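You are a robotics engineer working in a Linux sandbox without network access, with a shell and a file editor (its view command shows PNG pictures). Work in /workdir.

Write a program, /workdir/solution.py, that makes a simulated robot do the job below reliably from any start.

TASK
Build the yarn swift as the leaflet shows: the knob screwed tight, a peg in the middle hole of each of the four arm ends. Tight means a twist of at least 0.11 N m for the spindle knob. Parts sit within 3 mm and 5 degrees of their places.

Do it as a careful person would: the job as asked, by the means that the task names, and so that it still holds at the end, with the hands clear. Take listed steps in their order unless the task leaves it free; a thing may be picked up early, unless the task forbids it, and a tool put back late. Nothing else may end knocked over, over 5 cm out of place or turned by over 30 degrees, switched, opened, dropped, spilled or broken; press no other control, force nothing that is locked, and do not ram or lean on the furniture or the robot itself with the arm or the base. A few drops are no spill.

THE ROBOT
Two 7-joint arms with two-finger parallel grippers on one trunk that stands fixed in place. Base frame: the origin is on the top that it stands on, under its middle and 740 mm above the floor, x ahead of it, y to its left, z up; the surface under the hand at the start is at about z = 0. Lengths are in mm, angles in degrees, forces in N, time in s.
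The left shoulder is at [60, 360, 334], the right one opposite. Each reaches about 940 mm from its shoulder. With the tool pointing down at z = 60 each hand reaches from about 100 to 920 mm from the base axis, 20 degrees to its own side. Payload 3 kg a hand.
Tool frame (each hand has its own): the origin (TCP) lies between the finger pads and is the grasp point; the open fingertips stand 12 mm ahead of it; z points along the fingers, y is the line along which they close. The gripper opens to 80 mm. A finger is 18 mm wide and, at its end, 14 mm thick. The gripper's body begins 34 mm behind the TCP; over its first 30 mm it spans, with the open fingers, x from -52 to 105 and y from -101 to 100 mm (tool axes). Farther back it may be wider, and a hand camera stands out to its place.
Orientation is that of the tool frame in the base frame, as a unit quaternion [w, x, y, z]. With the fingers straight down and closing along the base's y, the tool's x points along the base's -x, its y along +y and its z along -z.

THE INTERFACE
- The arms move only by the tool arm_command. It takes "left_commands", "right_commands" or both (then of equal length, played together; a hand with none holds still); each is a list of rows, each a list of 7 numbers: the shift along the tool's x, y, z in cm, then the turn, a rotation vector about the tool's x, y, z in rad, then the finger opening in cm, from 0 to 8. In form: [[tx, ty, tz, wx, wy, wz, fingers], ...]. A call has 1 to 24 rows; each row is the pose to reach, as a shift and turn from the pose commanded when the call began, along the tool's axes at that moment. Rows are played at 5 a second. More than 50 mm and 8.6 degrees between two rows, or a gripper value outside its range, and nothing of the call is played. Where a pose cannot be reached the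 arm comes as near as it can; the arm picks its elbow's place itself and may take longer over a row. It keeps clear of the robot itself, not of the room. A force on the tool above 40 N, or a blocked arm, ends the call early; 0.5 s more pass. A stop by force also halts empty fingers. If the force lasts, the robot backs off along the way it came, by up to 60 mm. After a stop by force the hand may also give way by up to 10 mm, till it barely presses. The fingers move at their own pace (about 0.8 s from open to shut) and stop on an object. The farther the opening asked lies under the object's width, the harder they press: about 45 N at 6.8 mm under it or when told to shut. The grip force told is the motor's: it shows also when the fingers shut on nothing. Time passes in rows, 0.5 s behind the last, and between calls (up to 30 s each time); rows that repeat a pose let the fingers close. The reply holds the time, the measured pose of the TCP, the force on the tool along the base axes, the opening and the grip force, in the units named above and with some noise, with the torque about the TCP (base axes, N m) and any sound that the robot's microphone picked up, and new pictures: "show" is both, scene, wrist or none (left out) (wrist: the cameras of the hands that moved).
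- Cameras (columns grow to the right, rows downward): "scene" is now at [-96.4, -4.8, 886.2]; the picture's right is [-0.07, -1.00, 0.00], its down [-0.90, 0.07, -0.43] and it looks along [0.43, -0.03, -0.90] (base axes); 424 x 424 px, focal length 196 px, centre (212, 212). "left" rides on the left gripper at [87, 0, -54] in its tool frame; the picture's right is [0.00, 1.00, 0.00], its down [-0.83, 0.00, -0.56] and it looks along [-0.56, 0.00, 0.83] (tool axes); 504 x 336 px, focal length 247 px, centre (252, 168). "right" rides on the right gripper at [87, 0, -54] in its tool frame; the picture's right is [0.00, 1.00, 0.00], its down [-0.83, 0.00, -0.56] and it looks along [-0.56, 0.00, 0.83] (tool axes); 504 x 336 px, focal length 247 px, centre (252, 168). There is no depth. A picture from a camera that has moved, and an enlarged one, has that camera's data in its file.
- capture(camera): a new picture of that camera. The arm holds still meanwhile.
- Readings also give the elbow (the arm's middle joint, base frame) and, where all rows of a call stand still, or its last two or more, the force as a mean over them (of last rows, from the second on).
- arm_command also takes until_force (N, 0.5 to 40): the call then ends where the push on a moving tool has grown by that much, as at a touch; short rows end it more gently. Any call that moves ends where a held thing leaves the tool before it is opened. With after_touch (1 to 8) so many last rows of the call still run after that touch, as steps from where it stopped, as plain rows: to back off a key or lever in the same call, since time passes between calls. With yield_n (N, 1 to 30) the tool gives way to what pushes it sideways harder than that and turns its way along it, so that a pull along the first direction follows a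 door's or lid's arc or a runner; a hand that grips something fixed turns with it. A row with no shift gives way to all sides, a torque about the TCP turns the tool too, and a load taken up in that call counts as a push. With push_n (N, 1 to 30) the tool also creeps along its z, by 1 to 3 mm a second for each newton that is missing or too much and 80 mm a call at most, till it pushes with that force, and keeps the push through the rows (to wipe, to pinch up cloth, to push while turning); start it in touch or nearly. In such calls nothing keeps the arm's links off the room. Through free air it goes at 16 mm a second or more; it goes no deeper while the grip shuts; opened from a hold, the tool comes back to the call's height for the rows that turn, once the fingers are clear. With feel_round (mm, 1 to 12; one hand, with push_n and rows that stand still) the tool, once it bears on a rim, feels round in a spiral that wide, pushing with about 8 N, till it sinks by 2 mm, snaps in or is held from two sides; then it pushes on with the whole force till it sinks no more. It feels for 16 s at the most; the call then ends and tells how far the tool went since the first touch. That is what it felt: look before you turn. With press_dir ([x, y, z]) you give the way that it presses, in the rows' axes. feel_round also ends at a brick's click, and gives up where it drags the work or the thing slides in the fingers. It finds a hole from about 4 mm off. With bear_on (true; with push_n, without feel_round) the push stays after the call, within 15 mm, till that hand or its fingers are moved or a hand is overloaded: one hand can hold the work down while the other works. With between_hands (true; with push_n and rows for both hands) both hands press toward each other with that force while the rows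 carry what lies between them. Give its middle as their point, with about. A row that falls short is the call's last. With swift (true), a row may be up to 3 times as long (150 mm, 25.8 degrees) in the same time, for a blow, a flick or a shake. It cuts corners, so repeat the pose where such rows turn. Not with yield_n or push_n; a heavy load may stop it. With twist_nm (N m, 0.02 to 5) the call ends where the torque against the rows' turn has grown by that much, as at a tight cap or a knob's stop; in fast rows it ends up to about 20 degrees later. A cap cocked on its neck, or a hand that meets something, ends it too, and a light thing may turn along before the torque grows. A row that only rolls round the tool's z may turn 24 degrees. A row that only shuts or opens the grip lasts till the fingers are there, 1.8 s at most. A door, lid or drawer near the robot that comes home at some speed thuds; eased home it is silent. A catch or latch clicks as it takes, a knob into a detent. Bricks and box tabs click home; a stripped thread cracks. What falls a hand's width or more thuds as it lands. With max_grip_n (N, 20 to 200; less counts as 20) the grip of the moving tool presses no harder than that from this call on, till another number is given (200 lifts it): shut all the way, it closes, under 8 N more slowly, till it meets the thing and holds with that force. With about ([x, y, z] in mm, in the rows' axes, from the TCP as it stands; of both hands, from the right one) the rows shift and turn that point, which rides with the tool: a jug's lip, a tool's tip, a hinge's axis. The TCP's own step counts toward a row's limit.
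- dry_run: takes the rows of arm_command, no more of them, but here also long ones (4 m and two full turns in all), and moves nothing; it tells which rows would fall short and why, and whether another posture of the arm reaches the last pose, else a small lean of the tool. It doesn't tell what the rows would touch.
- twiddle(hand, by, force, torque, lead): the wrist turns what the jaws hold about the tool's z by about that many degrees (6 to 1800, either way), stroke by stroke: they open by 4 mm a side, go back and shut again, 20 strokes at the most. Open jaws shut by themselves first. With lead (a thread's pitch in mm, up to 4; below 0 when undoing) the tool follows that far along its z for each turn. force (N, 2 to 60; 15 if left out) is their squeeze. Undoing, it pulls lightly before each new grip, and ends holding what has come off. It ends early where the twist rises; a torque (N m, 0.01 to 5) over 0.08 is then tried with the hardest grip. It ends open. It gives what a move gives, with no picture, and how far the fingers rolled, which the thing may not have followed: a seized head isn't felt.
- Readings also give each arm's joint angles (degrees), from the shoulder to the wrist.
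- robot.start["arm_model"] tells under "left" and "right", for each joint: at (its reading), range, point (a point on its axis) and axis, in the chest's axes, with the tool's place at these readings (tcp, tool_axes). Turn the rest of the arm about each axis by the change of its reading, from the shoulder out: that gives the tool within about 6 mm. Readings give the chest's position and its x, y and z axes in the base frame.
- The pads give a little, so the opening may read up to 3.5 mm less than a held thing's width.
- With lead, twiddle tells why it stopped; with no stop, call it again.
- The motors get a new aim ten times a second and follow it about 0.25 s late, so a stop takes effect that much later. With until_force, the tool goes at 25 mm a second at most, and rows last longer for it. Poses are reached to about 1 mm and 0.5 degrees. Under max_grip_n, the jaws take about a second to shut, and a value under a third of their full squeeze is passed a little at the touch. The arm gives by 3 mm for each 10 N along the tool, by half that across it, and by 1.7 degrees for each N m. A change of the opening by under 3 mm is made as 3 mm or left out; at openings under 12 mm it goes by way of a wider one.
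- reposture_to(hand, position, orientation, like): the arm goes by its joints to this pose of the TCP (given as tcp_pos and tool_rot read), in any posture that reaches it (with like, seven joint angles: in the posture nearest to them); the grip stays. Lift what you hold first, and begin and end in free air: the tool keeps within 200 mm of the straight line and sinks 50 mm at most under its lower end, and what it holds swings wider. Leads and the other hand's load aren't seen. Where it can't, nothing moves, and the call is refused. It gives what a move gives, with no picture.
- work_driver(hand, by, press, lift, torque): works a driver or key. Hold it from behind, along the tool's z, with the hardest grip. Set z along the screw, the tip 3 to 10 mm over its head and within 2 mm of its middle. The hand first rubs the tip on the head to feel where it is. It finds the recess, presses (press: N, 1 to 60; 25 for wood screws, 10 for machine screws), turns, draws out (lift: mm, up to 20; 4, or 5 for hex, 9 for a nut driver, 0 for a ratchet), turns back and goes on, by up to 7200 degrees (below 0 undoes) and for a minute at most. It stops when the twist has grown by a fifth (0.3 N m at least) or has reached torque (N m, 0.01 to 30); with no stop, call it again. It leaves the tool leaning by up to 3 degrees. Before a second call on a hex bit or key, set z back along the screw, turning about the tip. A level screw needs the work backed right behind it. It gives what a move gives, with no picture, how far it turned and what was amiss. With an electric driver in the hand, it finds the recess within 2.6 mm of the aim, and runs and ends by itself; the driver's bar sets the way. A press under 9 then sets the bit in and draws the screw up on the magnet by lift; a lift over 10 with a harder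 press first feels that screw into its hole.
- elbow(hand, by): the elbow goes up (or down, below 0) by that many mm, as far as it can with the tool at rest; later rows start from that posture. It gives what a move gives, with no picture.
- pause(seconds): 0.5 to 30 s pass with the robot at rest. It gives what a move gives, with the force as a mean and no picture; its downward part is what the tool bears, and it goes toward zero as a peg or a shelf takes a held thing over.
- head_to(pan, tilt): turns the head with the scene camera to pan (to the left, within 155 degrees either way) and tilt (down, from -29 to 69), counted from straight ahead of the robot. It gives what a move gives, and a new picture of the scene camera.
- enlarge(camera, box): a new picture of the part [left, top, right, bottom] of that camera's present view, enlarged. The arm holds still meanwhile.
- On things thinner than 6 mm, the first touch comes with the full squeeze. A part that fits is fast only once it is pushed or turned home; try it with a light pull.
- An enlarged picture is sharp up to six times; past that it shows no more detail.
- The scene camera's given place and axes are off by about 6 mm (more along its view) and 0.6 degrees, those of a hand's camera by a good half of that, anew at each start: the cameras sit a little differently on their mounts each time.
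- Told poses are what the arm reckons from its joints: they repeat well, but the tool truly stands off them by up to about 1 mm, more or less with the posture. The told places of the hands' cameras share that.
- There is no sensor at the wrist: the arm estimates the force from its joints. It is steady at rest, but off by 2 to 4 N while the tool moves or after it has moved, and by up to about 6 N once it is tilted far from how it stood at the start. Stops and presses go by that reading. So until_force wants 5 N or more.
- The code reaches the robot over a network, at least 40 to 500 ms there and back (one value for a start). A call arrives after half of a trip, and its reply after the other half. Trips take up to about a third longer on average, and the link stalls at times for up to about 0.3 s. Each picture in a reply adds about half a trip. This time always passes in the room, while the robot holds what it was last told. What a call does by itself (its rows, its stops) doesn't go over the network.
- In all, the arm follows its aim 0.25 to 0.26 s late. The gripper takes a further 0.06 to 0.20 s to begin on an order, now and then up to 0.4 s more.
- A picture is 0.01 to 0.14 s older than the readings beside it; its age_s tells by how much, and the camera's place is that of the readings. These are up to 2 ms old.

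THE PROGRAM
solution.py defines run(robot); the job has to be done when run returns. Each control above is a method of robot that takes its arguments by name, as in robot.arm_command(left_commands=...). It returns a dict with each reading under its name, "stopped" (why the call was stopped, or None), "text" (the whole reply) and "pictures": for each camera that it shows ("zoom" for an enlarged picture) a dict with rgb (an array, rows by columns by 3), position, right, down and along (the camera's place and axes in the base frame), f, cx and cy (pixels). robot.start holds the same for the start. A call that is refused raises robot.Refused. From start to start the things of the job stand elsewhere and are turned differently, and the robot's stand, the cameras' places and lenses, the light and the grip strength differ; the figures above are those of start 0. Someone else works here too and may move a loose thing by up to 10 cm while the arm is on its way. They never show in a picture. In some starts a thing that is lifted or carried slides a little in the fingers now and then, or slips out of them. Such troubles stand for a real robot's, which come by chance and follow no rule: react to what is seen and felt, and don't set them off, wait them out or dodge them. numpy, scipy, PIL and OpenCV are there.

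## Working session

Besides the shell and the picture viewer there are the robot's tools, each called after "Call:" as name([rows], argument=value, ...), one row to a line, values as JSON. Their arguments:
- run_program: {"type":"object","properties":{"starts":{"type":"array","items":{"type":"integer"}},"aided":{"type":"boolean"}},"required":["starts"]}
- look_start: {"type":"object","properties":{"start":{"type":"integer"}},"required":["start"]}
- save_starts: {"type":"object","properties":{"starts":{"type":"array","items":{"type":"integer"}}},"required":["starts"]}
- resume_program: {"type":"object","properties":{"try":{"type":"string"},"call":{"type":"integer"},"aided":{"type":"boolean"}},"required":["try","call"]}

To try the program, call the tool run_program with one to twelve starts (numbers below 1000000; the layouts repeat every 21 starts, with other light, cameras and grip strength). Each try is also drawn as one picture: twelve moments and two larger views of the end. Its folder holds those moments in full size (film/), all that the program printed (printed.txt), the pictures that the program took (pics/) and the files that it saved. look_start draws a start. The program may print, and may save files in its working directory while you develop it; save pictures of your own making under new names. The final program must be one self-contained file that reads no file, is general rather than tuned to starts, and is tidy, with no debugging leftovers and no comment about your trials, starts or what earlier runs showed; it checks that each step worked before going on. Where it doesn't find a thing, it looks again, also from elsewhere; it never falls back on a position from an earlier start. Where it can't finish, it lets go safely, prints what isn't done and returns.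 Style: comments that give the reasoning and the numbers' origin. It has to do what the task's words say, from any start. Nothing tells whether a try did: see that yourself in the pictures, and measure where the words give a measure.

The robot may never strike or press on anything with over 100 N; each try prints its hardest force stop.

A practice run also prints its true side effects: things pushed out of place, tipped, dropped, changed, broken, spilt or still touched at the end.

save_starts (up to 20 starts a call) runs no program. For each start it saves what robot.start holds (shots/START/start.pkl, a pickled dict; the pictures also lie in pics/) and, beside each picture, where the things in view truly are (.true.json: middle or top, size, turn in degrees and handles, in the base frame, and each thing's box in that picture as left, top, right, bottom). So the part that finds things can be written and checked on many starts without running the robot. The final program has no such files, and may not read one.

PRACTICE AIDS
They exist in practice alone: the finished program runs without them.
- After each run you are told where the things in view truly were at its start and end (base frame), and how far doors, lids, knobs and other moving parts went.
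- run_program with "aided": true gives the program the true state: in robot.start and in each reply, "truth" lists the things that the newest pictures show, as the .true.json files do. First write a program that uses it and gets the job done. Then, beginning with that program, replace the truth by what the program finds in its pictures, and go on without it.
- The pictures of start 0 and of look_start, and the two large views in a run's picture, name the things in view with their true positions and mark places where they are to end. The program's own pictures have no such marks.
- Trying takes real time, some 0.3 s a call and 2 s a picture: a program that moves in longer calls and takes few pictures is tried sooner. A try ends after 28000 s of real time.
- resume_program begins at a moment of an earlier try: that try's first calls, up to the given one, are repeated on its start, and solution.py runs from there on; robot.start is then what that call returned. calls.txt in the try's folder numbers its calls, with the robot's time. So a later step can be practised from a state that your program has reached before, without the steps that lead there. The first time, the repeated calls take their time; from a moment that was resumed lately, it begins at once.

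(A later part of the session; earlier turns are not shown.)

```bash
cd /workdir && cat src/b_vision.py
```

```text
# ---------------------------------------------------------------------------------------------
# Pictures
# ---------------------------------------------------------------------------------------------

GAMMA = 2.2      # a pixel's value to this power is the light that it got


def ramp(values, low, high):
    return np.clip((values - low) / (high - low), 0, 1)


class Picture:
    """A picture with its camera, and the maps that the search for parts works on."""

    def __init__(self, shot, correction=np.eye(4), tool=None, opening=0.0):
        self.rgb = np.asarray(shot["rgb"], np.float32)
        self.f, self.centre = shot["f"], np.array([shot["cx"], shot["cy"]]) - 0.5
        axes = np.column_stack([shot["right"], shot["down"], shot["along"]])
        self.told = pose_of(shot["position"], Rotation.from_matrix(axes).as_matrix())
        self.camera = self.told @ correction
        self.smooth = cv2.GaussianBlur(self.rgb, (0, 0), 0.8)
        self.light = cv2.GaussianBlur(self.rgb ** GAMMA, (0, 0), 0.8)
        # Most pixels lie on plain faces, so the median slope is the grain's.
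        self.grain = float(np.median(np.linalg.norm(np.diff(self.smooth, axis=1), axis=2))) + 0.3
        self.maps = {}
        # Pixels that tell nothing about the bench: the frame's border and the hand's own fingers.
        self.open = np.pad(np.ones(np.subtract(self.rgb.shape[:2], 6), np.uint8), 3)
        if tool is not None:
            for low, high in finger_boxes(opening):
                corners = list(itertools.product(*zip(np.subtract(low, 2), np.add(high, 2))))
                pixels = np.rint(self.project(carry(tool, corners))[0]).astype(np.int32)
                cv2.fillConvexPoly(self.open, cv2.convexHull(pixels), 0)

    @property
    def eye(self):
        return self.camera[:3, 3]

    def project(self, points):
        """Pixels and depths of points."""
        local = (points - self.eye) @ self.camera[:3, :3]
        depth = np.maximum(local[..., 2], 1.0)
        return self.centre + self.f * local[..., :2] / depth[..., None], depth

    def back_project(self, pixels, height):
        rays = np.column_stack([(pixels - self.centre) / self.f, np.ones(len(pixels))])
        rays = rays @ self.camera[:3, :3].T
        return self.eye + rays * ((height - self.eye[2]) / np.minimum(rays[:, 2], -1e-3))[:, None]

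    def box_around(self, points):
        """Left, top, right and bottom of the part of the frame that shows some points."""
        pixels = np.clip(self.project(points)[0], 0, self.open.shape[::-1])
        return [float(value) for value in (*pixels.min(axis=0), *pixels.max(axis=0))]

    def cells(self, pixels):
        """Row and column of pixels; those outside the frame land on its border."""
        rows, columns = self.open.shape
        return (np.clip(pixels[..., 1] + 0.5, 0, rows - 1).astype(int),
                np.clip(pixels[..., 0] + 0.5, 0, columns - 1).astype(int))

    def shows(self, points):
        return self.open[self.cells(self.project(points)[0])] > 0

    def unhidden(self, points, others):
        """Which points lie behind none of the other things."""
        free = np.ones(len(points), bool)
        for shape, pose in others:
            back = inverse(pose)
            free[free] = ~shape.hides(carry(back, points[free]), carry(back, self.eye), 0.6)
        return free

    def outline(self, shape, pose, others=()):
        """The edge samples of a thing that face the camera: their points, their outward normals
        in the picture, whether they border on the background, and how far to trust them."""
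        eye = carry(inverse(pose), self.eye)
        rays = eye - shape.edges[:, :3]
        near = np.einsum("ij,ij->i", rays, shape.edges[:, 6:9]) > 0
        far = np.einsum("ij,ij->i", rays, shape.edges[:, 9:12]) > 0
        seen = (near != far) | (near & (shape.edges[:, 12] > 0))
        seen[seen] = ~shape.hides(shape.edges[seen, :3], eye, -0.35)
        seen[seen] = self.unhidden(carry(pose, shape.edges[seen, :3]), others)
        edges, border = shape.edges[seen], (near != far)[seen]
        points = carry(pose, edges[:, :3])
        pixels, depth = self.project(points)
        along = self.project(points + 0.1 * edges[:, 3:6] @ pose[:3, :3].T)[0] - pixels
        normals = unit(along[:, ::-1] * [1, -1])
        outward = (edges[:, 6:9] + edges[:, 9:12]) @ pose[:3, :3].T
        flip = np.einsum("ij,ij->i", self.project(points + 0.1 * outward)[0] - pixels, normals) < 0
        normals[flip] *= -1
        extent = np.linalg.norm(along, axis=1) * depth / (0.1 * self.f)
        return points, normals, border, edges[:, 13] * extent, edges[:, 14] * extent

    def share(self, shape, pose, others=()):
        """How much of a thing's outline is in sight."""
        points, _, _, _, weight = self.outline(shape, pose, others)
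        return weight @ self.shows(points) / max(self.outline(shape, pose)[4].sum(), 1e-9)

    def faces(self, shape, pose, others=(), count=60):
        """Some points on the faces that a thing turns to the camera."""
        eye = carry(inverse(pose), self.eye)
        facing = np.einsum("ij,ij->i", unit(eye - shape.skin[:, :3]), shape.skin[:, 3:]) > 0.45
        skin = shape.skin[facing]
        skin = skin[np.linspace(0, len(skin) - 1, min(count, len(skin))).astype(int)]
        points = carry(pose, 0.97 * skin[:, :3] - 1.0 * skin[:, 3:])
        return points[self.unhidden(carry(pose, skin[:, :3] + skin[:, 3:]), others)]

    def edge_offsets(self, pixels, normals, reach):
        """How far along each normal (pixels) the picture has its edge, and how clear that is."""
        offsets = span(reach + 2.5, 0.5)
        line = pixels[:, None] + offsets[:, None] * normals[:, None]
        along = (normals[:, ::-1] * [1, -1])[:, None]
        light = sum(cv2.remap(self.light, np.float32(line + side * along), None, cv2.INTER_CUBIC,
                              borderMode=cv2.BORDER_REPLICATE) for side in (-1.5, 0.0, 1.5)) / 3
        tone = np.maximum(light, 0) ** (1 / GAMMA)
        tone, light = (np.linalg.norm(v[:, 2:] - v[:, :-2], axis=2) for v in (tone, light))
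        offsets, inner = offsets[1:-1], tone[:, 3:-3]
        peaks = np.where((inner > tone[:, 2:-4]) & (inner >= tone[:, 4:-2]), inner, 0)
        clear = peaks ** 4 / (peaks ** 4 + (2.3 * self.grain) ** 4)
        rows = np.arange(len(pixels))
        chosen = np.argmax(clear * peaks ** 0.3 * np.exp(-(offsets[3:-3] / reach) ** 2), axis=1)
        # The lens blurs light, not tone values: the true edge is where the light changes fastest.
        best = chosen + 1 + light[rows[:, None], chosen[:, None] + np.arange(1, 6)].argmax(axis=1)
        left, middle, right = (light[rows, best + side] for side in (-1, 0, 1))
        bend = np.minimum(left - 2 * middle + right, -1e-6)
        return offsets[best] + 0.25 * np.clip((left - right) / bend, -1, 1), clear[rows, chosen]

    def edge_map(self, blur):
        """Edge direction as a doubled angle; its length is 1 at any clear edge, dim or bright."""
        if "edges" not in self.maps:
            gx, gy = (cv2.Sobel(self.smooth, cv2.CV_32F, *d, scale=0.125) for d in ((1, 0), (0, 1)))
            xx, xy, yy = (cv2.GaussianBlur(v.sum(axis=2), (0, 0), 0.8)
                          for v in (gx * gx, gx * gy, gy * gy))
            floor = (2 * self.grain) ** 2 + (0.04 * self.smooth.mean(axis=2)) ** 2
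            self.maps["edges"] = np.dstack([xx - yy, 2 * xy]) / (xx + yy + floor)[..., None]
        if ("edges", blur) not in self.maps:
            # An edge is about four pixels wide; blurring thins it out by this gain.
            gain = max(1.0, np.hypot(blur, 1.6) / 1.8)
            wide = gain * cv2.GaussianBlur(self.maps["edges"], (0, 0), blur)
            self.maps["edges", blur] = wide / np.maximum(1, np.linalg.norm(wide, axis=2))[..., None]
        return self.maps["edges", blur]

    def likeness(self, colour, blur=0.0):
        """How much each pixel looks like a colour of the kit, from 0 to 1."""
        if "colours" not in self.maps:
            self.maps["colours"] = self.colours()
        if (colour, blur) not in self.maps:
            plain = self.maps["colours"][colour].astype(np.float32)
            self.maps[colour, blur] = cv2.GaussianBlur(plain, (0, 0), blur) if blur else plain
        return self.maps[colour, blur]

    def colours(self):
        """Ratios of the channels hardly change in shadow. Against the grey board, log(R/G) and
        log(G/B) are about 0.35 and 0.2 on the brown wood, 0.24 and 0.37 on the light wood (arms,
        rack and table), -0.6 and 0.1 on the pegs and near zero on the washers and the knob."""
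        red, green, blue = np.moveaxis(np.log(cv2.GaussianBlur(self.rgb, (0, 0), 1.0) + 6), 2, 0)
        redness, yellowness = red - green, green - blue
        greyish = (np.hypot(redness, yellowness) < 0.16) & (self.open > 0)
        if greyish.mean() > 0.1:       # take the camera's cast off
            redness = redness - np.median(redness[greyish])
            yellowness = yellowness - np.median(yellowness[greyish])
        plain = ramp(np.hypot(redness - 0.03, yellowness - 0.04), 0.21, 0.13)
        vivid = ramp(redness + yellowness, 0.85, 1.0)
        wood = ramp(yellowness, 0.12, 0.2) * ramp(yellowness - redness, -0.05, 0.0) * (1 - vivid)
        brown = ramp(redness, 0.08, 0.2) * ramp(redness - yellowness, 0.0, 0.05) * (1 - vivid)
        # Light and dark count against the surroundings, with the table put level with the board.
        level = np.clip((green - 0.38 * wood + 0.4 * brown) * 40, 0, 255).astype(np.uint8)
        small = cv2.resize(level, None, fx=50 / self.f, fy=50 / self.f, interpolation=cv2.INTER_AREA)
        light = green - cv2.resize(cv2.medianBlur(small, 15), level.shape[::-1]) / 40
        return {"wood": wood, "brown": brown, "teal": ramp(-redness, 0.15, 0.35),
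                "white": plain * ramp(light, 0.15, 0.35), "black": plain * ramp(-light, 0.05, 0.3),
                "plain": plain, "vivid": vivid}


def stitched(tiles):
    """One shot out of several enlargements of the same view."""
    f = min(tile["f"] for tile in tiles)
    corners = np.array([(np.array(corner) - (tile["cx"], tile["cy"])) * f / tile["f"]
                        for tile in tiles for corner in ((0, 0), tile["rgb"].shape[1::-1])])
    centre = -corners.min(axis=0)
    columns, rows = (corners.max(axis=0) + centre).astype(int)
    rgb = np.zeros((rows, columns, 3), np.uint8)
    for tile in tiles:
        scale = f / tile["f"]
        offset = centre - scale * np.array([tile["cx"], tile["cy"]]) + (scale - 1) / 2
        cv2.warpAffine(np.asarray(tile["rgb"], np.uint8), np.column_stack([scale * np.eye(2), offset]),
                       (int(columns), int(rows)), rgb, cv2.INTER_LINEAR, cv2.BORDER_TRANSPARENT)
    return dict(tiles[0], rgb=rgb, f=f, cx=centre[0], cy=centre[1])


# ---------------------------------------------------------------------------------------------
# Fitting a model to pictures
# ---------------------------------------------------------------------------------------------

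def edge_equations(picture, shape, pose, others, reach):
    """Per edge sample: its point, how its pixel moves along the normal per mm of the point, how
    far the picture's edge is off, and a weight."""
    points, normals, _, trust, _ = picture.outline(shape, pose, others)
    shown = picture.shows(points)
    points, normals, trust = points[shown], normals[shown], trust[shown]
    if not len(points):
        return points, points, np.zeros(0), np.zeros(0)
    pixels, depth = picture.project(points)
    offsets, clear = picture.edge_offsets(pixels, normals, reach)
    lean = np.einsum("ij,ij->i", normals, pixels - picture.centre)
    rates = np.column_stack([picture.f * normals, -lean]) / depth[:, None] @ picture.camera[:3, :3].T
    return points, rates, offsets, clear * trust


def solve(jacobian, offsets, clear, reach, spread, drift):
    """One robust least-squares step. spread is each unknown's prior deviation and drift how far it
    has already left its prior. Errors along an edge go together, so all samples count as about
    40 separate ones of half a pixel."""
    prior = 1 / np.maximum(spread, 1e-5) ** 2
    step = np.zeros(len(spread))
    for scale in (0.6, 0.4, 0.3, 0.3):
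        misfit = (offsets - jacobian @ step) / (scale * reach)
        weights = clear / (1 + misfit ** 2) ** 2 * min(1, 40 / max(clear.sum(), 1)) / 0.25
        weighted = jacobian.T * weights
        step = np.linalg.solve(weighted @ jacobian + np.diag(prior), weighted @ offsets - prior * drift)
    return step


def nudged(pose, step, axes=np.eye(3)):
    return pose_of(pose[:3, 3] + axes @ step[:3], cv2.Rodrigues(axes @ step[3:6])[0] @ pose[:3, :3])


def deviations(shift, tilt):
    return np.concatenate([np.broadcast_to(shift, 3), np.radians(np.broadcast_to(tilt, 3))])


def refine(pictures, shape, pose, spread, others=(), axes=np.eye(3), reaches=(5, 3, 2, 2)):
    """Pull a nearly right pose onto the pictures' edges. spread is along and about the axes."""
    drift = np.zeros(6)
    for reach in reaches:
        parts = [edge_equations(picture, shape, pose, others, reach) for picture in pictures]
        points, rates, offsets, clear = (np.concatenate(column) for column in zip(*parts))
        jacobian = np.hstack([rates @ axes, np.cross(points - pose[:3, 3], rates) @ axes])
        step = solve(jacobian, offsets, clear, reach, spread, drift)
        pose, drift = nudged(pose, step, axes), drift + step
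    return pose


def calibrate(pictures, shape, poses):
    """How a hand camera truly sits on its mount, from views of one thing at rest; poses are that
    thing's poses as each view has it. Returns the correction and the thing's pose."""
    # The data sheet gives 3 to 4 mm and 0.35 degrees for the mount; these priors are twice that.
    spread = np.concatenate([deviations((30, 30, 2), (0.3, 0.3, 5)), deviations(7, 0.7)])
    pose, correction, drift = poses[0], np.eye(4), np.zeros(12)
    for round_, reach in enumerate((20, 6, 3, 2, 2, 2)):
        columns = []
        for picture, own in zip(pictures, poses):
            if round_:
                points, rates, offsets, clear = edge_equations(picture, shape, pose, (), reach)
            else:
                # The first step goes by the separate fits, since the views are still far apart.
                seen, rates, offsets, clear = edge_equations(picture, shape, own, (), 2)
                points = carry(pose @ inverse(own), seen)
                offsets = offsets + np.einsum("ij,ij->i", rates, seen - points)
            axes = picture.camera[:3, :3]
            jacobian = np.hstack([rates, np.cross(points - pose[:3, 3], rates), -rates @ axes,
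                                  -np.cross(points - picture.eye, rates) @ axes])
            columns.append((jacobian, offsets, clear))
        jacobian, offsets, clear = (np.concatenate(column) for column in zip(*columns))
        step = solve(jacobian, offsets, clear, reach, spread * np.sqrt(len(pictures)), drift)
        pose, drift = nudged(pose, step[:6]), drift + step
        correction = correction @ nudged(np.eye(4), step[6:])
        for picture in pictures:
            picture.camera = picture.told @ correction
    return correction, pose


def match(picture, shape, rotation, spots, slack, others=(), count=110, by_colour=True):
    """How well the thing would fit the picture at each of the spots, from 0 to 1, if it may be
    off by about slack mm. The spots must be close enough together to share one outline."""
    middle = spots.mean(axis=0)
    pose = pose_of(middle, rotation)
    points, normals, border, _, _ = picture.outline(shape, pose, others)
    if len(points) < 8:
        return np.zeros(len(spots))
    some = np.linspace(0, len(points) - 1, min(count, len(points))).astype(int)
    points, normals, border = points[some], normals[some], border[some]
    scale = picture.f / picture.project(middle)[1]
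    blur = round(2 ** (np.rint(2 * np.log2(np.clip(slack * scale, 0.5, 16))) / 2), 2)
    moves = (spots - middle)[:, None]

    def mean_of(values, cells):
        # At least a third of the thing has to be in sight for a full score.
        shown = picture.open[cells]
        total = np.sum(values * shown, axis=1)
        return total / np.maximum(shown.sum(axis=1), 0.35 * max(shown.shape[1], 1))

    pixels = picture.project(points + moves)[0]
    cells = picture.cells(pixels)
    doubled = np.column_stack([normals[:, 0] ** 2 - normals[:, 1] ** 2, 2 * normals.prod(axis=1)])
    edges = mean_of(np.einsum("nij,ij->ni", picture.edge_map(blur)[cells], doubled), cells)
    if not by_colour:
        return edges
    likeness = picture.likeness(shape.colour, blur / 2)
    cells = picture.cells(picture.project(picture.faces(shape, pose, others) + moves)[0])
    inside = mean_of(likeness[cells], cells)
    cells = picture.cells(pixels[:, border] + normals[border] * (3 * scale + blur + 1))
    outside = mean_of(likeness[cells], cells)
    return np.minimum(1, 1.4 * inside) * (0.7 * edges + 0.3 * np.maximum(inside - outside, 0))


def hits(picture, shape, pose, others=()):
    """For each visible edge sample, whether it lies on a clear edge (0 to 1), and its weight."""
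    points, normals, _, _, weight = picture.outline(shape, pose, others)
    shown = picture.shows(points)
    if shown.sum() < 12:
        return np.zeros(0), np.zeros(0)
    pixels, depth = picture.project(points[shown])
    offsets, clear = picture.edge_offsets(pixels, normals[shown], 3)
    return clear * np.exp(-(offsets / (1.2 + 0.25 * picture.f / depth)) ** 4), weight[shown]


def support(pictures, shape, pose, others=()):
    """The share of a thing's visible outline that lies on clear edges. The worst picture counts,
    so that a thing which moved between the pictures has little."""
    tallies = [hits(picture, shape, pose, others) for picture in pictures]
    return min((np.average(hit, weights=weight) for hit, weight in tallies if len(hit)), default=0.0)


def likeliest(pictures, shape, poses, others=()):
    """Of several poses of one thing, the one with most edges found less edges missing."""
    def evidence(pose):
        return sum((hit - 0.5) @ weight for hit, weight in
                   (hits(picture, shape, pose, others) for picture in pictures))
    return max(poses, key=evidence)


def colour_share(pictures, shape, pose, others=()):
    """How much of a thing's visible faces has its colour."""
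    values = []
    for picture in pictures:
        cells = picture.cells(picture.project(picture.faces(shape, pose, others))[0])
        values.extend(picture.likeness(shape.colour)[cells][picture.open[cells] > 0])
    return np.mean(values) if values else 0.0


def quality(pictures, shape, pose, others=()):
    """From 0 to 1: a thing that truly is there gets 0.7 or more, a wrong guess under 0.5."""
    colour = min(1.0, (3.0 if shape is KNOB else 1.6) * colour_share(pictures, shape, pose, others))
    return support(pictures, shape, pose, others) * colour


def grid(*axes):
    return np.stack(np.meshgrid(*axes, indexing="ij"), -1).reshape(-1, len(axes))


def span(half, spacing):
    count = int(round(half / spacing))
    return spacing * np.arange(-count, count + 1)


def yaw_step(shape, rotation, slack):
    """The turn about the vertical that moves a thing's ends by twice the slack."""
    radius = np.hypot(*(shape.skin[:, :3] @ rotation.T)[:, :2].T).max()
    return np.degrees(2 * slack / radius)


def home_in(pictures, shape, pose, within, slack, others=(), turning=1.0, height=1.0):
    """Fit a thing that lies flat within some mm of a pose, first on a grid and then by its edges.
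    turning scales the search in yaw; height is the doubt about its height."""
    spots = pose[:3, 3] + grid(span(within, 1.4 * slack), span(within, 1.4 * slack), [0])
    step = min(yaw_step(shape, pose[:3, :3], slack), 9)
    rotations = [turn(Z, yaw) @ pose[:3, :3]
                 for yaw in span(min(turning * yaw_step(shape, pose[:3, :3], within) / 2, 18), step)]
    spread = deviations((8, 8, height), (0.3 * height, 0.3 * height, 5 if turning else 0))
    return best_fit(pictures, shape, rotations, spots, slack, spread, others)


def best_fit(pictures, shape, rotations, spots, slack, spread, others=(), axes=np.eye(3)):
    """Try a thing at the spots in each rotation, pull the three best onto the edges (a shadow or
    a second edge may match nearly as well as the thing itself) and take the likeliest."""
    found = []
    for rotation in rotations:
        scores = sum(match(p, shape, rotation, spots, slack, others, by_colour=False) for p in pictures)
        found += [(scores[i], pose_of(spots[i], rotation)) for i in np.argsort(-scores)[:15]]
    reach = np.clip(2 * slack * pictures[0].f / pictures[0].project(spots[0])[1], 4, 12)
    poses = [refine(pictures, shape, pose, spread, others, axes, (reach, 0.6 * reach, 2, 2))
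             for pose in spaced_out(found, 2.5 * slack, 3)]
    return likeliest(pictures, shape, poses, others)


def spaced_out(found, distance, count):
    """The best of some scored poses, none closer than distance to a better one."""
    kept = []
    for _, pose in sorted(found, key=first, reverse=True):
        if len(kept) < count and all(apart(pose, other) > distance for other in kept):
            kept.append(pose)
    return kept


def first(pair):
    return pair[0]


def candidates(picture, shape, rest, places, slack):
    """The likeliest poses, best first, of a thing that lies in one way on one of the places
    (points on the ground, 2 * slack apart)."""
    rotation, height, period = rest
    spots = places + Z * height
    pixels, depth = picture.project(spots)
    cells = picture.cells(pixels)
    shown = picture.open[cells] > 0
    if not shown.any():
        return []
    distance = np.median(depth[shown])
    blur = float(np.ceil(6 * picture.f / distance))
    likely = shown & (picture.likeness(shape.colour, blur)[cells] > 0.25)
    if shape.colour == "wood":      # the table has this colour too, but no edges
        busy = cv2.GaussianBlur(np.linalg.norm(picture.edge_map(1.0), axis=2), (0, 0), 2 * blur)
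        likely &= busy[cells] > 0.12
    spots = spots[likely]
    yaws = steps(0, period, min(yaw_step(shape, rotation, slack), 18)) if period else [0]
    patches = np.floor(spots[:, :2] / (0.3 * distance)) @ [1, 1000]
    found = []
    for patch, yaw in itertools.product(np.unique(patches), yaws):
        group, turned = spots[patches == patch], turn(Z, yaw) @ rotation
        scores = match(picture, shape, turned, group, slack, count=70)
        found += [(scores[i], pose_of(group[i], turned)) for i in np.argsort(-scores)[:12]]
    return spaced_out([pair for pair in found if pair[0] > 0.12], 4 * slack, 12)
```

```bash
cd /workdir && cat src/c_bench.py src/d_hand.py
```

```text
# ---------------------------------------------------------------------------------------------
# What is on the bench
# ---------------------------------------------------------------------------------------------

BENCH_X, BENCH_Y = (130, 750), (-720, 720)      # as much of the table as the hands can work on
FOUND = 0.6                                     # the least quality that counts as a sighting
KIT = [LEAFLET, BASE, FOOT, ARM, ARM, PEG, PEG, PEG, PEG, RACK, SPACER, WASHER, WASHER, KNOB]
FIXTURES = (LEAFLET, RACK)


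class Thing:
    """A thing and where it was last seen. One that is held or mounted rides with its carrier."""

    def __init__(self, shape):
        self.shape = shape
        self.forget()

    def __iter__(self):
        return iter((self.shape, self.pose))

    @property
    def pose(self):
        return self.local if self.carrier is None else self.carrier.pose @ self.local

    @property
    def position(self):
        return self.pose[:3, 3]

    def put(self, pose, carrier=None):
        self.local = pose if carrier is None else inverse(carrier.pose) @ pose
        self.carrier, self.lost = carrier, False

    def forget(self):
        self.local, self.carrier, self.lost = pose_of(-1000 * Z), None, True


class Bench:
    """The things as they were last seen."""

    def __init__(self):
        self.board = None
        self.things = [Thing(shape) for shape in KIT]
        self.base = self.things[KIT.index(BASE)]
        self.clutter = np.zeros((0, 3))      # the top of whatever else lies there

    def loose(self, *shapes):
        return [thing for thing in self.things
                if thing.shape in shapes and thing.carrier is None and not thing.lost]

    def lost(self):
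        return [thing for thing in self.things if thing.lost]

    def besides(self, *these):
        return [thing for thing in self.things if thing not in these and not thing.lost]

    def on_board(self, points, margin=0.0):
        """Which points are over the board, by at least margin from its edge."""
        if self.board is None:
            return np.zeros(len(points), bool)
        corner = BOARD.skin[:, :2].max(axis=0) - margin
        return np.all(np.abs(carry(inverse(self.board), points)[:, :2]) < corner, axis=1)

    def ground(self, points):
        return BOARD_TOP * self.on_board(points)

    def places(self, spacing, around=None, within=0.0):
        """Points on the ground: all over the bench, or within some mm of a point."""
        points = grid(np.arange(*BENCH_X, spacing), np.arange(*BENCH_Y, spacing), [0.0])
        if around is not None:
            points = points[np.hypot(*(points - around)[:, :2].T) < within]
        return points + np.outer(self.ground(points), Z)

    def lie(self, pictures, shape, pose, others, within, height):
        """Fit a thing near a pose. A bar's outline is much the same on any of its faces, so each
        is tried, and an arm's holes also match when it is one hole off."""
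        poses = [home_in(pictures, shape, pose, within, max(1.5, within / 6), others,
                         0 if is_round(shape, pose) else 1, height)]
        if shape is ARM:
            poses += [home_in(pictures, shape, shifted(poses[0], off * poses[0][:3, 0]), 3, 1.5,
                              others, 0.5, height) for off in (-60, -30, 30, 60)]
        if shape in (FOOT, ARM):
            best = likeliest(pictures, shape, poses, others)
            middle, yaw = best[:3, 3], heading(best[:3, 0])
            floor = middle[2] - np.abs(best[2, 1:3]) @ shape.skin[:, 1:3].max(axis=0)
            for rotation, over, period in RESTS[shape]:
                for extra in range(0, period, 180):
                    guess = pose_of([*middle[:2], floor + over], turn(Z, yaw + extra) @ rotation)
                    poses.append(home_in(pictures, shape, guess, 4, 1.5, others, 0.5, height))
        return likeliest(pictures, shape, poses, others)

    def lean(self, pictures, shape, pose, others):
        """Fit a thing that may be propped up on the board's edge or on another thing."""
        if shape in (FOOT, ARM, PEG):
            along = pose[:3, 2 if shape is PEG else 0]
            tilts = [turn(unit(np.cross(along, Z)), a) for a in (-18, -11, -5, 5, 11, 18)]
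            tilts += [turn(along, a) for a in (-25, 25)]
        else:
            tilts = [turn(axis, a) for axis in circle(8) for a in (18, 36)]
        fits = []
        for tilt, lift in [(tilt, 0) for tilt in tilts] + [(np.eye(3), 10), (np.eye(3), 21)]:
            guess = pose_of(pose[:3, 3], tilt @ pose[:3, :3])
            points = carry(guess, shape.skin[:, :3])
            lowest = points[points[:, 2].argmin()][None]
            guess = shifted(guess, Z * (self.ground(lowest)[0] + lift - lowest[0, 2]))
            spots = guess[:3, 3] + grid(span(12, 3), span(12, 3), [0])
            scores = sum(match(p, shape, guess[:3, :3], spots, 2, others) for p in pictures)
            fits.append((scores.max(), pose_of(spots[scores.argmax()], guess[:3, :3])))
        poses = [refine(pictures, shape, guess, deviations((8, 8, 4), 12), others,
                        reaches=(8, 5, 4, 3, 2, 2))
                 for _, guess in sorted(fits, key=first, reverse=True)[:4]]
        return likeliest(pictures, shape, poses, others)

    def search(self, picture, shape, count, others, around=None, within=0.0, height=1.0):
        """Up to count poses of things of a shape in a picture, the best first."""
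        slack = 8.0 if shape in (BOARD, LEAFLET) else 3.5
        places, found, doubtful = self.places(2 * slack, around, within), [], []

        def known():
            return list(others) + [(shape, pose) for _, pose in found]

        def offer(pose):
            score = quality([picture], shape, pose, known())
            if score > FOUND and is_free(shape, pose, known()):
                found.append((score, pose))
            else:
                doubtful.append((score, pose))

        for rest in RESTS[shape][:1 if shape in (FOOT, ARM) else None]:
            for pose in candidates(picture, shape, rest, places, slack)[:count + 4]:
                if sum(score > 0.75 for score, _ in found) < count and is_free(shape, pose, known()):
                    offer(self.lie([picture], shape, pose, known(), 2.5 * slack, height))
        for score, pose in sorted(doubtful, key=first, reverse=True)[:3]:
            if len(found) < count and score > 0.25 and is_free(shape, pose, known()):
                offer(self.lean([picture], shape, pose, known()))
        return [pose for _, pose in sorted(found, key=first, reverse=True)[:count]]

    def take_stock(self, picture, height=1.0):
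        """Search a picture for the things that are lost."""
        for shape in dict.fromkeys(thing.shape for thing in self.lost()):
            lost = [thing for thing in self.lost() if thing.shape is shape]
            pegs = [peg.position for peg in self.loose(PEG)]
            # The rack has the arms' colour and no holes to be seen: it is sought under the pegs.
            near = (np.median(pegs, axis=0), 120) if shape is RACK and pegs else (None, 0)
            for pose in self.search(picture, shape, len(lost), self.besides(), *near, height):
                thing = min(lost, key=lambda thing: apart(thing.pose, pose))
                thing.put(pose)
                lost.remove(thing)

    def refit(self, pictures, thing, thorough=False):
        """Bring a loose thing's pose up to date. If it is not there, it counts as lost."""
        shape, others = thing.shape, self.besides(thing)
        shares = [picture.share(shape, thing.pose, others) for picture in pictures]
        pictures = [picture for picture, share in zip(pictures, shares) if share > 0.35]
        if not pictures:
            return
        pose = refine(pictures, shape, thing.pose, deviations((5, 5, 1), (0.4, 0.4, 3)), others)
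        score = quality(pictures, shape, pose, others)
        if thorough or score < 0.8:
            flat = home_in(pictures, shape, thing.pose, 15, 2.5, others, not is_round(shape, pose))
            pose = likeliest(pictures, shape, [pose, flat], others)
            score = quality(pictures, shape, pose, others)
        if thorough and (score < 0.8 or shape in (WASHER, KNOB)):
            poses = [pose, self.lie(pictures, shape, pose, others, 4, 1.0)]
            leaning = self.lean(pictures, shape, pose, others)
            # A free fit always matches a little better; a true lean is plainly another pose.
            if angle_between(leaning[:3, 2], pose[:3, 2]) > 4 or apart(leaning, pose) > 3:
                poses.append(leaning)
            pose = likeliest(pictures, shape, poses, others)
            score = quality(pictures, shape, pose, others)
        if score > FOUND:
            thing.put(pose)
        elif shape not in FIXTURES and (thorough or max(shares) > 0.7):
            thing.lost = True

    def refresh(self, pictures, wanted=None):
        """Bring everything that some hand pictures show up to date, the wanted thing with care."""
        if pictures[-1].share(BOARD, self.board, self.besides()) > 0.15:
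            self.board = refine(pictures[-1:], BOARD, self.board, deviations((3, 3, 0.3), (0, 0, 0.4)),
                                self.besides(), reaches=(8, 5, 3, 2))
        for thing in self.loose(*KIT):
            self.refit(pictures, thing, thing is wanted)
        self.take_stock(pictures[-1])

    def note_clutter(self, picture):
        """Cloth of a strong colour lies beside the kit. It is taken as a heap up to 75 mm high."""
        vivid = cv2.morphologyEx(np.uint8(picture.likeness("vivid", 2.0) > 0.5), cv2.MORPH_OPEN,
                                 np.ones((9, 9), np.uint8))
        inside = cv2.distanceTransform(vivid, cv2.DIST_L2, 3)
        pixels = np.argwhere(vivid[::2, ::2])[:, ::-1] * 2
        points = picture.back_project(pixels, 15.0)
        points[:, 2] = np.minimum(75, 20 + 2 * inside[pixels[:, 1], pixels[:, 0]])
        self.clutter = points[~self.on_board(points, -10) & (points[:, 0] < BENCH_X[1])]


def is_free(shape, pose, others):
    """Two things can't be in one place."""
    core = carry(pose, 0.8 * shape.skin[::3, :3])
    return all(np.mean(other.depth_inside(carry(inverse(where), core)) > -2) <= 0.3
               for other, where in others)


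def is_round(shape, pose):
    """Whether a thing looks the same however it is turned about the vertical."""
    return shape in (SPACER, WASHER, PEG) and abs(pose[2, 2]) > 0.9


class Room:
    """A height map of the bench with some of its things, to keep the hand clear of them."""

    CELL, CORNER, SIZE = 2.0, np.array([-100, -900]), (550, 900)

    def __init__(self, bench, things):
        points = np.vstack([bench.clutter] + [carry(pose, shape.skin[:, :3]) for shape, pose in things])
        self.top = np.full(self.SIZE, -100, np.float32)
        np.maximum.at(self.top, self.cells(points), points[:, 2])
        # Fingertips may come within a millimetre of the ground, but stay 4 mm off the board's edge.
        middles = grid(*map(np.arange, self.SIZE), [0]) * self.CELL + [*self.CORNER, 0]
        self.floor = (1 + BOARD_TOP * bench.on_board(middles, -4)).reshape(self.SIZE)
        self.levels = {}

    def cells(self, points):
        cells = np.rint((points[..., :2] - self.CORNER) / self.CELL).astype(int)
        return tuple(np.moveaxis(np.clip(cells, 0, np.subtract(self.SIZE, 1)), -1, 0))

    def lift(self, points, margin):
        """By how much points would have to rise to clear everything by a margin."""
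        if margin not in self.levels:
            size = 2 * int(np.ceil(margin / self.CELL)) + 1
            disc = cv2.getStructuringElement(cv2.MORPH_ELLIPSE, (size, size))
            self.levels[margin] = np.maximum(cv2.dilate(self.top, disc) + margin, self.floor)
        return np.max(self.levels[margin][self.cells(points)] - points[:, 2])

    def over_floor(self, points):
        return np.min(points[:, 2] - self.floor[self.cells(points)])

    def crowding(self, points):
        """A cost for how close points come to things: nothing at 16 mm, endless under 3 mm."""
        cost = 0.0
        for margin, more in ((16, 1.0), (10, 2.0), (6, 6.0), (3, np.inf)):
            if self.lift(points, margin) <= 0.01:
                break
            cost += more
        return cost

    def gaps(self):
        """For each cell, how far it is from the nearest thing."""
        return self.CELL * ndimage.distance_transform_edt(self.top < 0)


# ---------------------------------------------------------------------------------------------
# The hands
# ---------------------------------------------------------------------------------------------

class Hand:
    """One arm. Rows count from the commanded pose, which no reading gives, so it is kept here."""

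    def __init__(self, robot, side):
        self.robot, self.side = robot, side
        self.outward = 1 if side == "left" else -1
        self.shoulder = np.add(robot.start["chest position"], robot.start["arm_model"][side]["point"][0])
        self.correction = np.eye(4)          # of the camera's told place
        self.calibrated = self.parked = False
        self.held = None
        self.note(robot.start)
        self.aim, self.opening = self.pose, 80

    def note(self, reply):
        w, x, y, z = reply[self.side + "_tool_rot"]
        self.pose = pose_of(reply[self.side + "_tcp_pos"], Rotation.from_quat([x, y, z, w]).as_matrix())
        self.force = np.array(reply[self.side + "_contact_force"])
        self.torque = np.array(reply[self.side + "_torque"])
        self.width = reply[self.side + "_grip_width"]
        self.reply = reply

    def rows(self, poses):
        moves = [inverse(self.aim) @ pose for pose in poses]
        rows = [[*move[:3, 3] / 10, *Rotation.from_matrix(move[:3, :3]).as_rotvec(), self.opening / 10]
                for move in moves]
        return {self.side + "_commands": np.array(rows).tolist()}

    def play(self, poses, **options):
        """Run through poses. False if a touch that the options ask for ends it early."""
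        self.parked = False
        for start in range(0, len(poses), 20):      # 20 rows turn by less than half a turn
            some = poses[start:start + 20]
            self.note(self.robot.arm_command(**self.rows(some), **options))
            stopped = self.reply["stopped"]
            self.aim = self.pose if stopped else some[-1]
            if self.held is not None and self.width < 0.6 * GRIPS[self.held.shape].width:
                thing, self.held = self.held, None
                thing.forget()
                raise Trouble(f"the {thing.shape.name} slipped out of the fingers")
            if stopped and not options.keys() & {"until_force", "twist_nm"}:
                raise Trouble(f"the {self.side} arm was stopped: {stopped}")
            if stopped:
                return False
        return True

    def easiest_yaw(self, position):
        """The yaw at which the last joint is in the middle of its range of -209 to 119 degrees."""
        return heading(position - self.shoulder) - 45 * self.outward

    def coordinates(self, pose):
        """Position, yaw, pitch and roll, with the yaw counted the way the wrist has to turn."""
        yaw, pitch, roll = tool_angles(pose)
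        easiest = self.easiest_yaw(pose[:3, 3])
        return np.array([*pose[:3, 3], easiest + wrap(yaw - easiest), pitch, roll])

    def wrist(self, pose):
        """Where the wrist's joint is and which way the forearm points, with the elbow up. By the
        arm model, that joint is 207 mm behind the TCP and 88 mm off its axis, the upper arm and
        the forearm are 326 and 393 mm long, and the forearm's axis is 12 degrees off its line."""
        axis, behind = pose[:3, 2], carry(pose, -207 * Z)
        forearm = unit(behind - self.shoulder - 320 * Z)
        for _ in range(3):
            wrist = behind - 88 * unit(forearm - axis * (forearm @ axis))
            reach = wrist - self.shoulder
            length = np.linalg.norm(reach)
            bend = np.degrees(np.arccos(np.clip((length ** 2 + 393 ** 2 - 326 ** 2) / (786 * length), -1, 1)))
            forearm = turn(unit(np.cross(Z, reach)), bend + 12) @ unit(reach)
        return wrist, forearm

    def strain(self, pose):
        """A cost for how near a pose is to the limits of the arm; endless beyond them."""
        if pose[2, 2] > -0.5:
            return np.inf
        wrist, forearm = self.wrist(pose)
        hinge = np.cross(forearm, pose[:3, 2])
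        roll = angle_between(hinge, np.cross(Z, wrist - self.shoulder))      # joints 5, 6 and 7
        bend = angle_between(forearm, pose[:3, 2])
        twist = abs(wrap(heading(hinge @ pose[:3, :3]) - 90 + 45 * self.outward))
        stretch = np.linalg.norm(wrist - self.shoulder)
        if twist > 150 or roll > 130 or bend < 10 or not 190 < stretch < 712:
            return np.inf
        return (3 * (twist / 125) ** 4 + (roll / 50) ** 2 + 3 * (max(0, 60 - bend) / 35) ** 4
                + 3 * ((stretch - 460) / 220) ** 4)

    def forearm(self, pose):
        """Points on the wrist and the forearm, some 70 mm thick each way."""
        wrist, forearm = self.wrist(pose)
        ball = 70 * unit(grid(*[(-1, -0.4, 0.4, 1)] * 3))
        return np.vstack([wrist - back * forearm + ball for back in (0, 60, 120)])

    def raise_elbow(self):
        """The elbow wanders off sideways over many moves, and the wrist then works near its limits."""
        side = unit(np.cross(Z, self.wrist(self.pose)[0] - self.shoulder))
        if abs(side @ (self.reply[self.side + "_elbow"] - self.shoulder)) > 110:
            self.note(self.robot.elbow(hand=self.side, by=200))

    def path(self, start, goal, mm=40.0, degrees=8.0):
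        a, b = self.coordinates(start), self.coordinates(goal)
        yaw, pitch, roll = np.abs(b - a)[3:]
        count = int(max(apart(start, goal) / mm, np.hypot(yaw + roll, pitch) / degrees)) + 1
        return [pose_of(c[:3], tool_rotation(*c[3:])) for c in np.linspace(a, b, count + 1)[1:]]

    def move(self, goal, mm=40.0, degrees=8.0, **options):
        return self.play(self.path(self.aim, goal, mm, degrees), **options)

    def glide(self, goal, mm=40.0, degrees=8.0):
        """A move through free air, after which a plain miss shows that the aim was not as kept."""
        self.move(goal, mm, degrees)
        miss = Rotation.from_matrix(self.aim[:3, :3].T @ self.pose[:3, :3]).magnitude()
        if apart(self.aim, self.pose) > 1.2 or np.degrees(miss) > 0.4:
            self.aim = self.pose

    def settle(self, goal, mm=20.0):
        """Go to a pose in free air as exactly as the joints' friction allows."""
        self.glide(goal, mm)
        for _ in range(4):
            miss = goal[:3, 3] - self.pose[:3, 3]
            if np.linalg.norm(miss * [1, 1, 0.4]) < 0.45:
                return
            self.aim = shifted(self.aim, 0.7 * (self.pose[:3, 3] - self.aim[:3, 3]))
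            self.glide(goal)
        if apart(goal, self.pose) > 2:
            raise Trouble(f"the {self.side} hand does not get to its place")

    def reaches(self, poses):
        """Whether the arm can go through some poses, one after the other."""
        legs = itertools.pairwise([self.aim] + poses)
        rows = [pose for start, goal in legs for pose in self.path(start, goal, 1000, 90)]
        return "every row is in reach" in self.robot.dry_run(**self.rows(rows[:24]))["text"]

    def open(self, opening):
        self.opening, self.held = opening, None
        self.play([self.aim] * 2)

    def shut(self):
        self.opening = 0
        self.play([self.aim] * 2)

    def look(self):
        self.play([self.aim], show="wrist")
        return Picture(self.reply["pictures"][self.side], self.correction, self.pose, self.width)

    def zoom(self, picture, point, radius):
        """An enlargement of the picture just taken, round a point."""
        corners = point + radius * grid((-1.5, 1.5), (-1, 1), [0]) @ picture.camera[:3, :3].T
        reply = self.robot.enlarge(camera=self.side, box=picture.box_around(corners))
        return Picture(reply["pictures"]["zoom"], self.correction, self.pose, self.width)

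    def points(self):
        """Points on the hand and on what it holds, in the tool frame."""
        if self.held is None:
            return hand_points(self.opening)
        load = carry(self.held.local, self.held.shape.skin[:, :3])
        return np.vstack([hand_points(round(self.width)), load])


def viewpoint(point, yaw, pitch, distance):
    """The tool pose at which the hand camera looks at a point from a distance."""
    rotation = tool_rotation(yaw, pitch)
    return pose_of(point - rotation @ (LENS + distance * turn(Y, -CAMERA_LEAN) @ Z), rotation)
```

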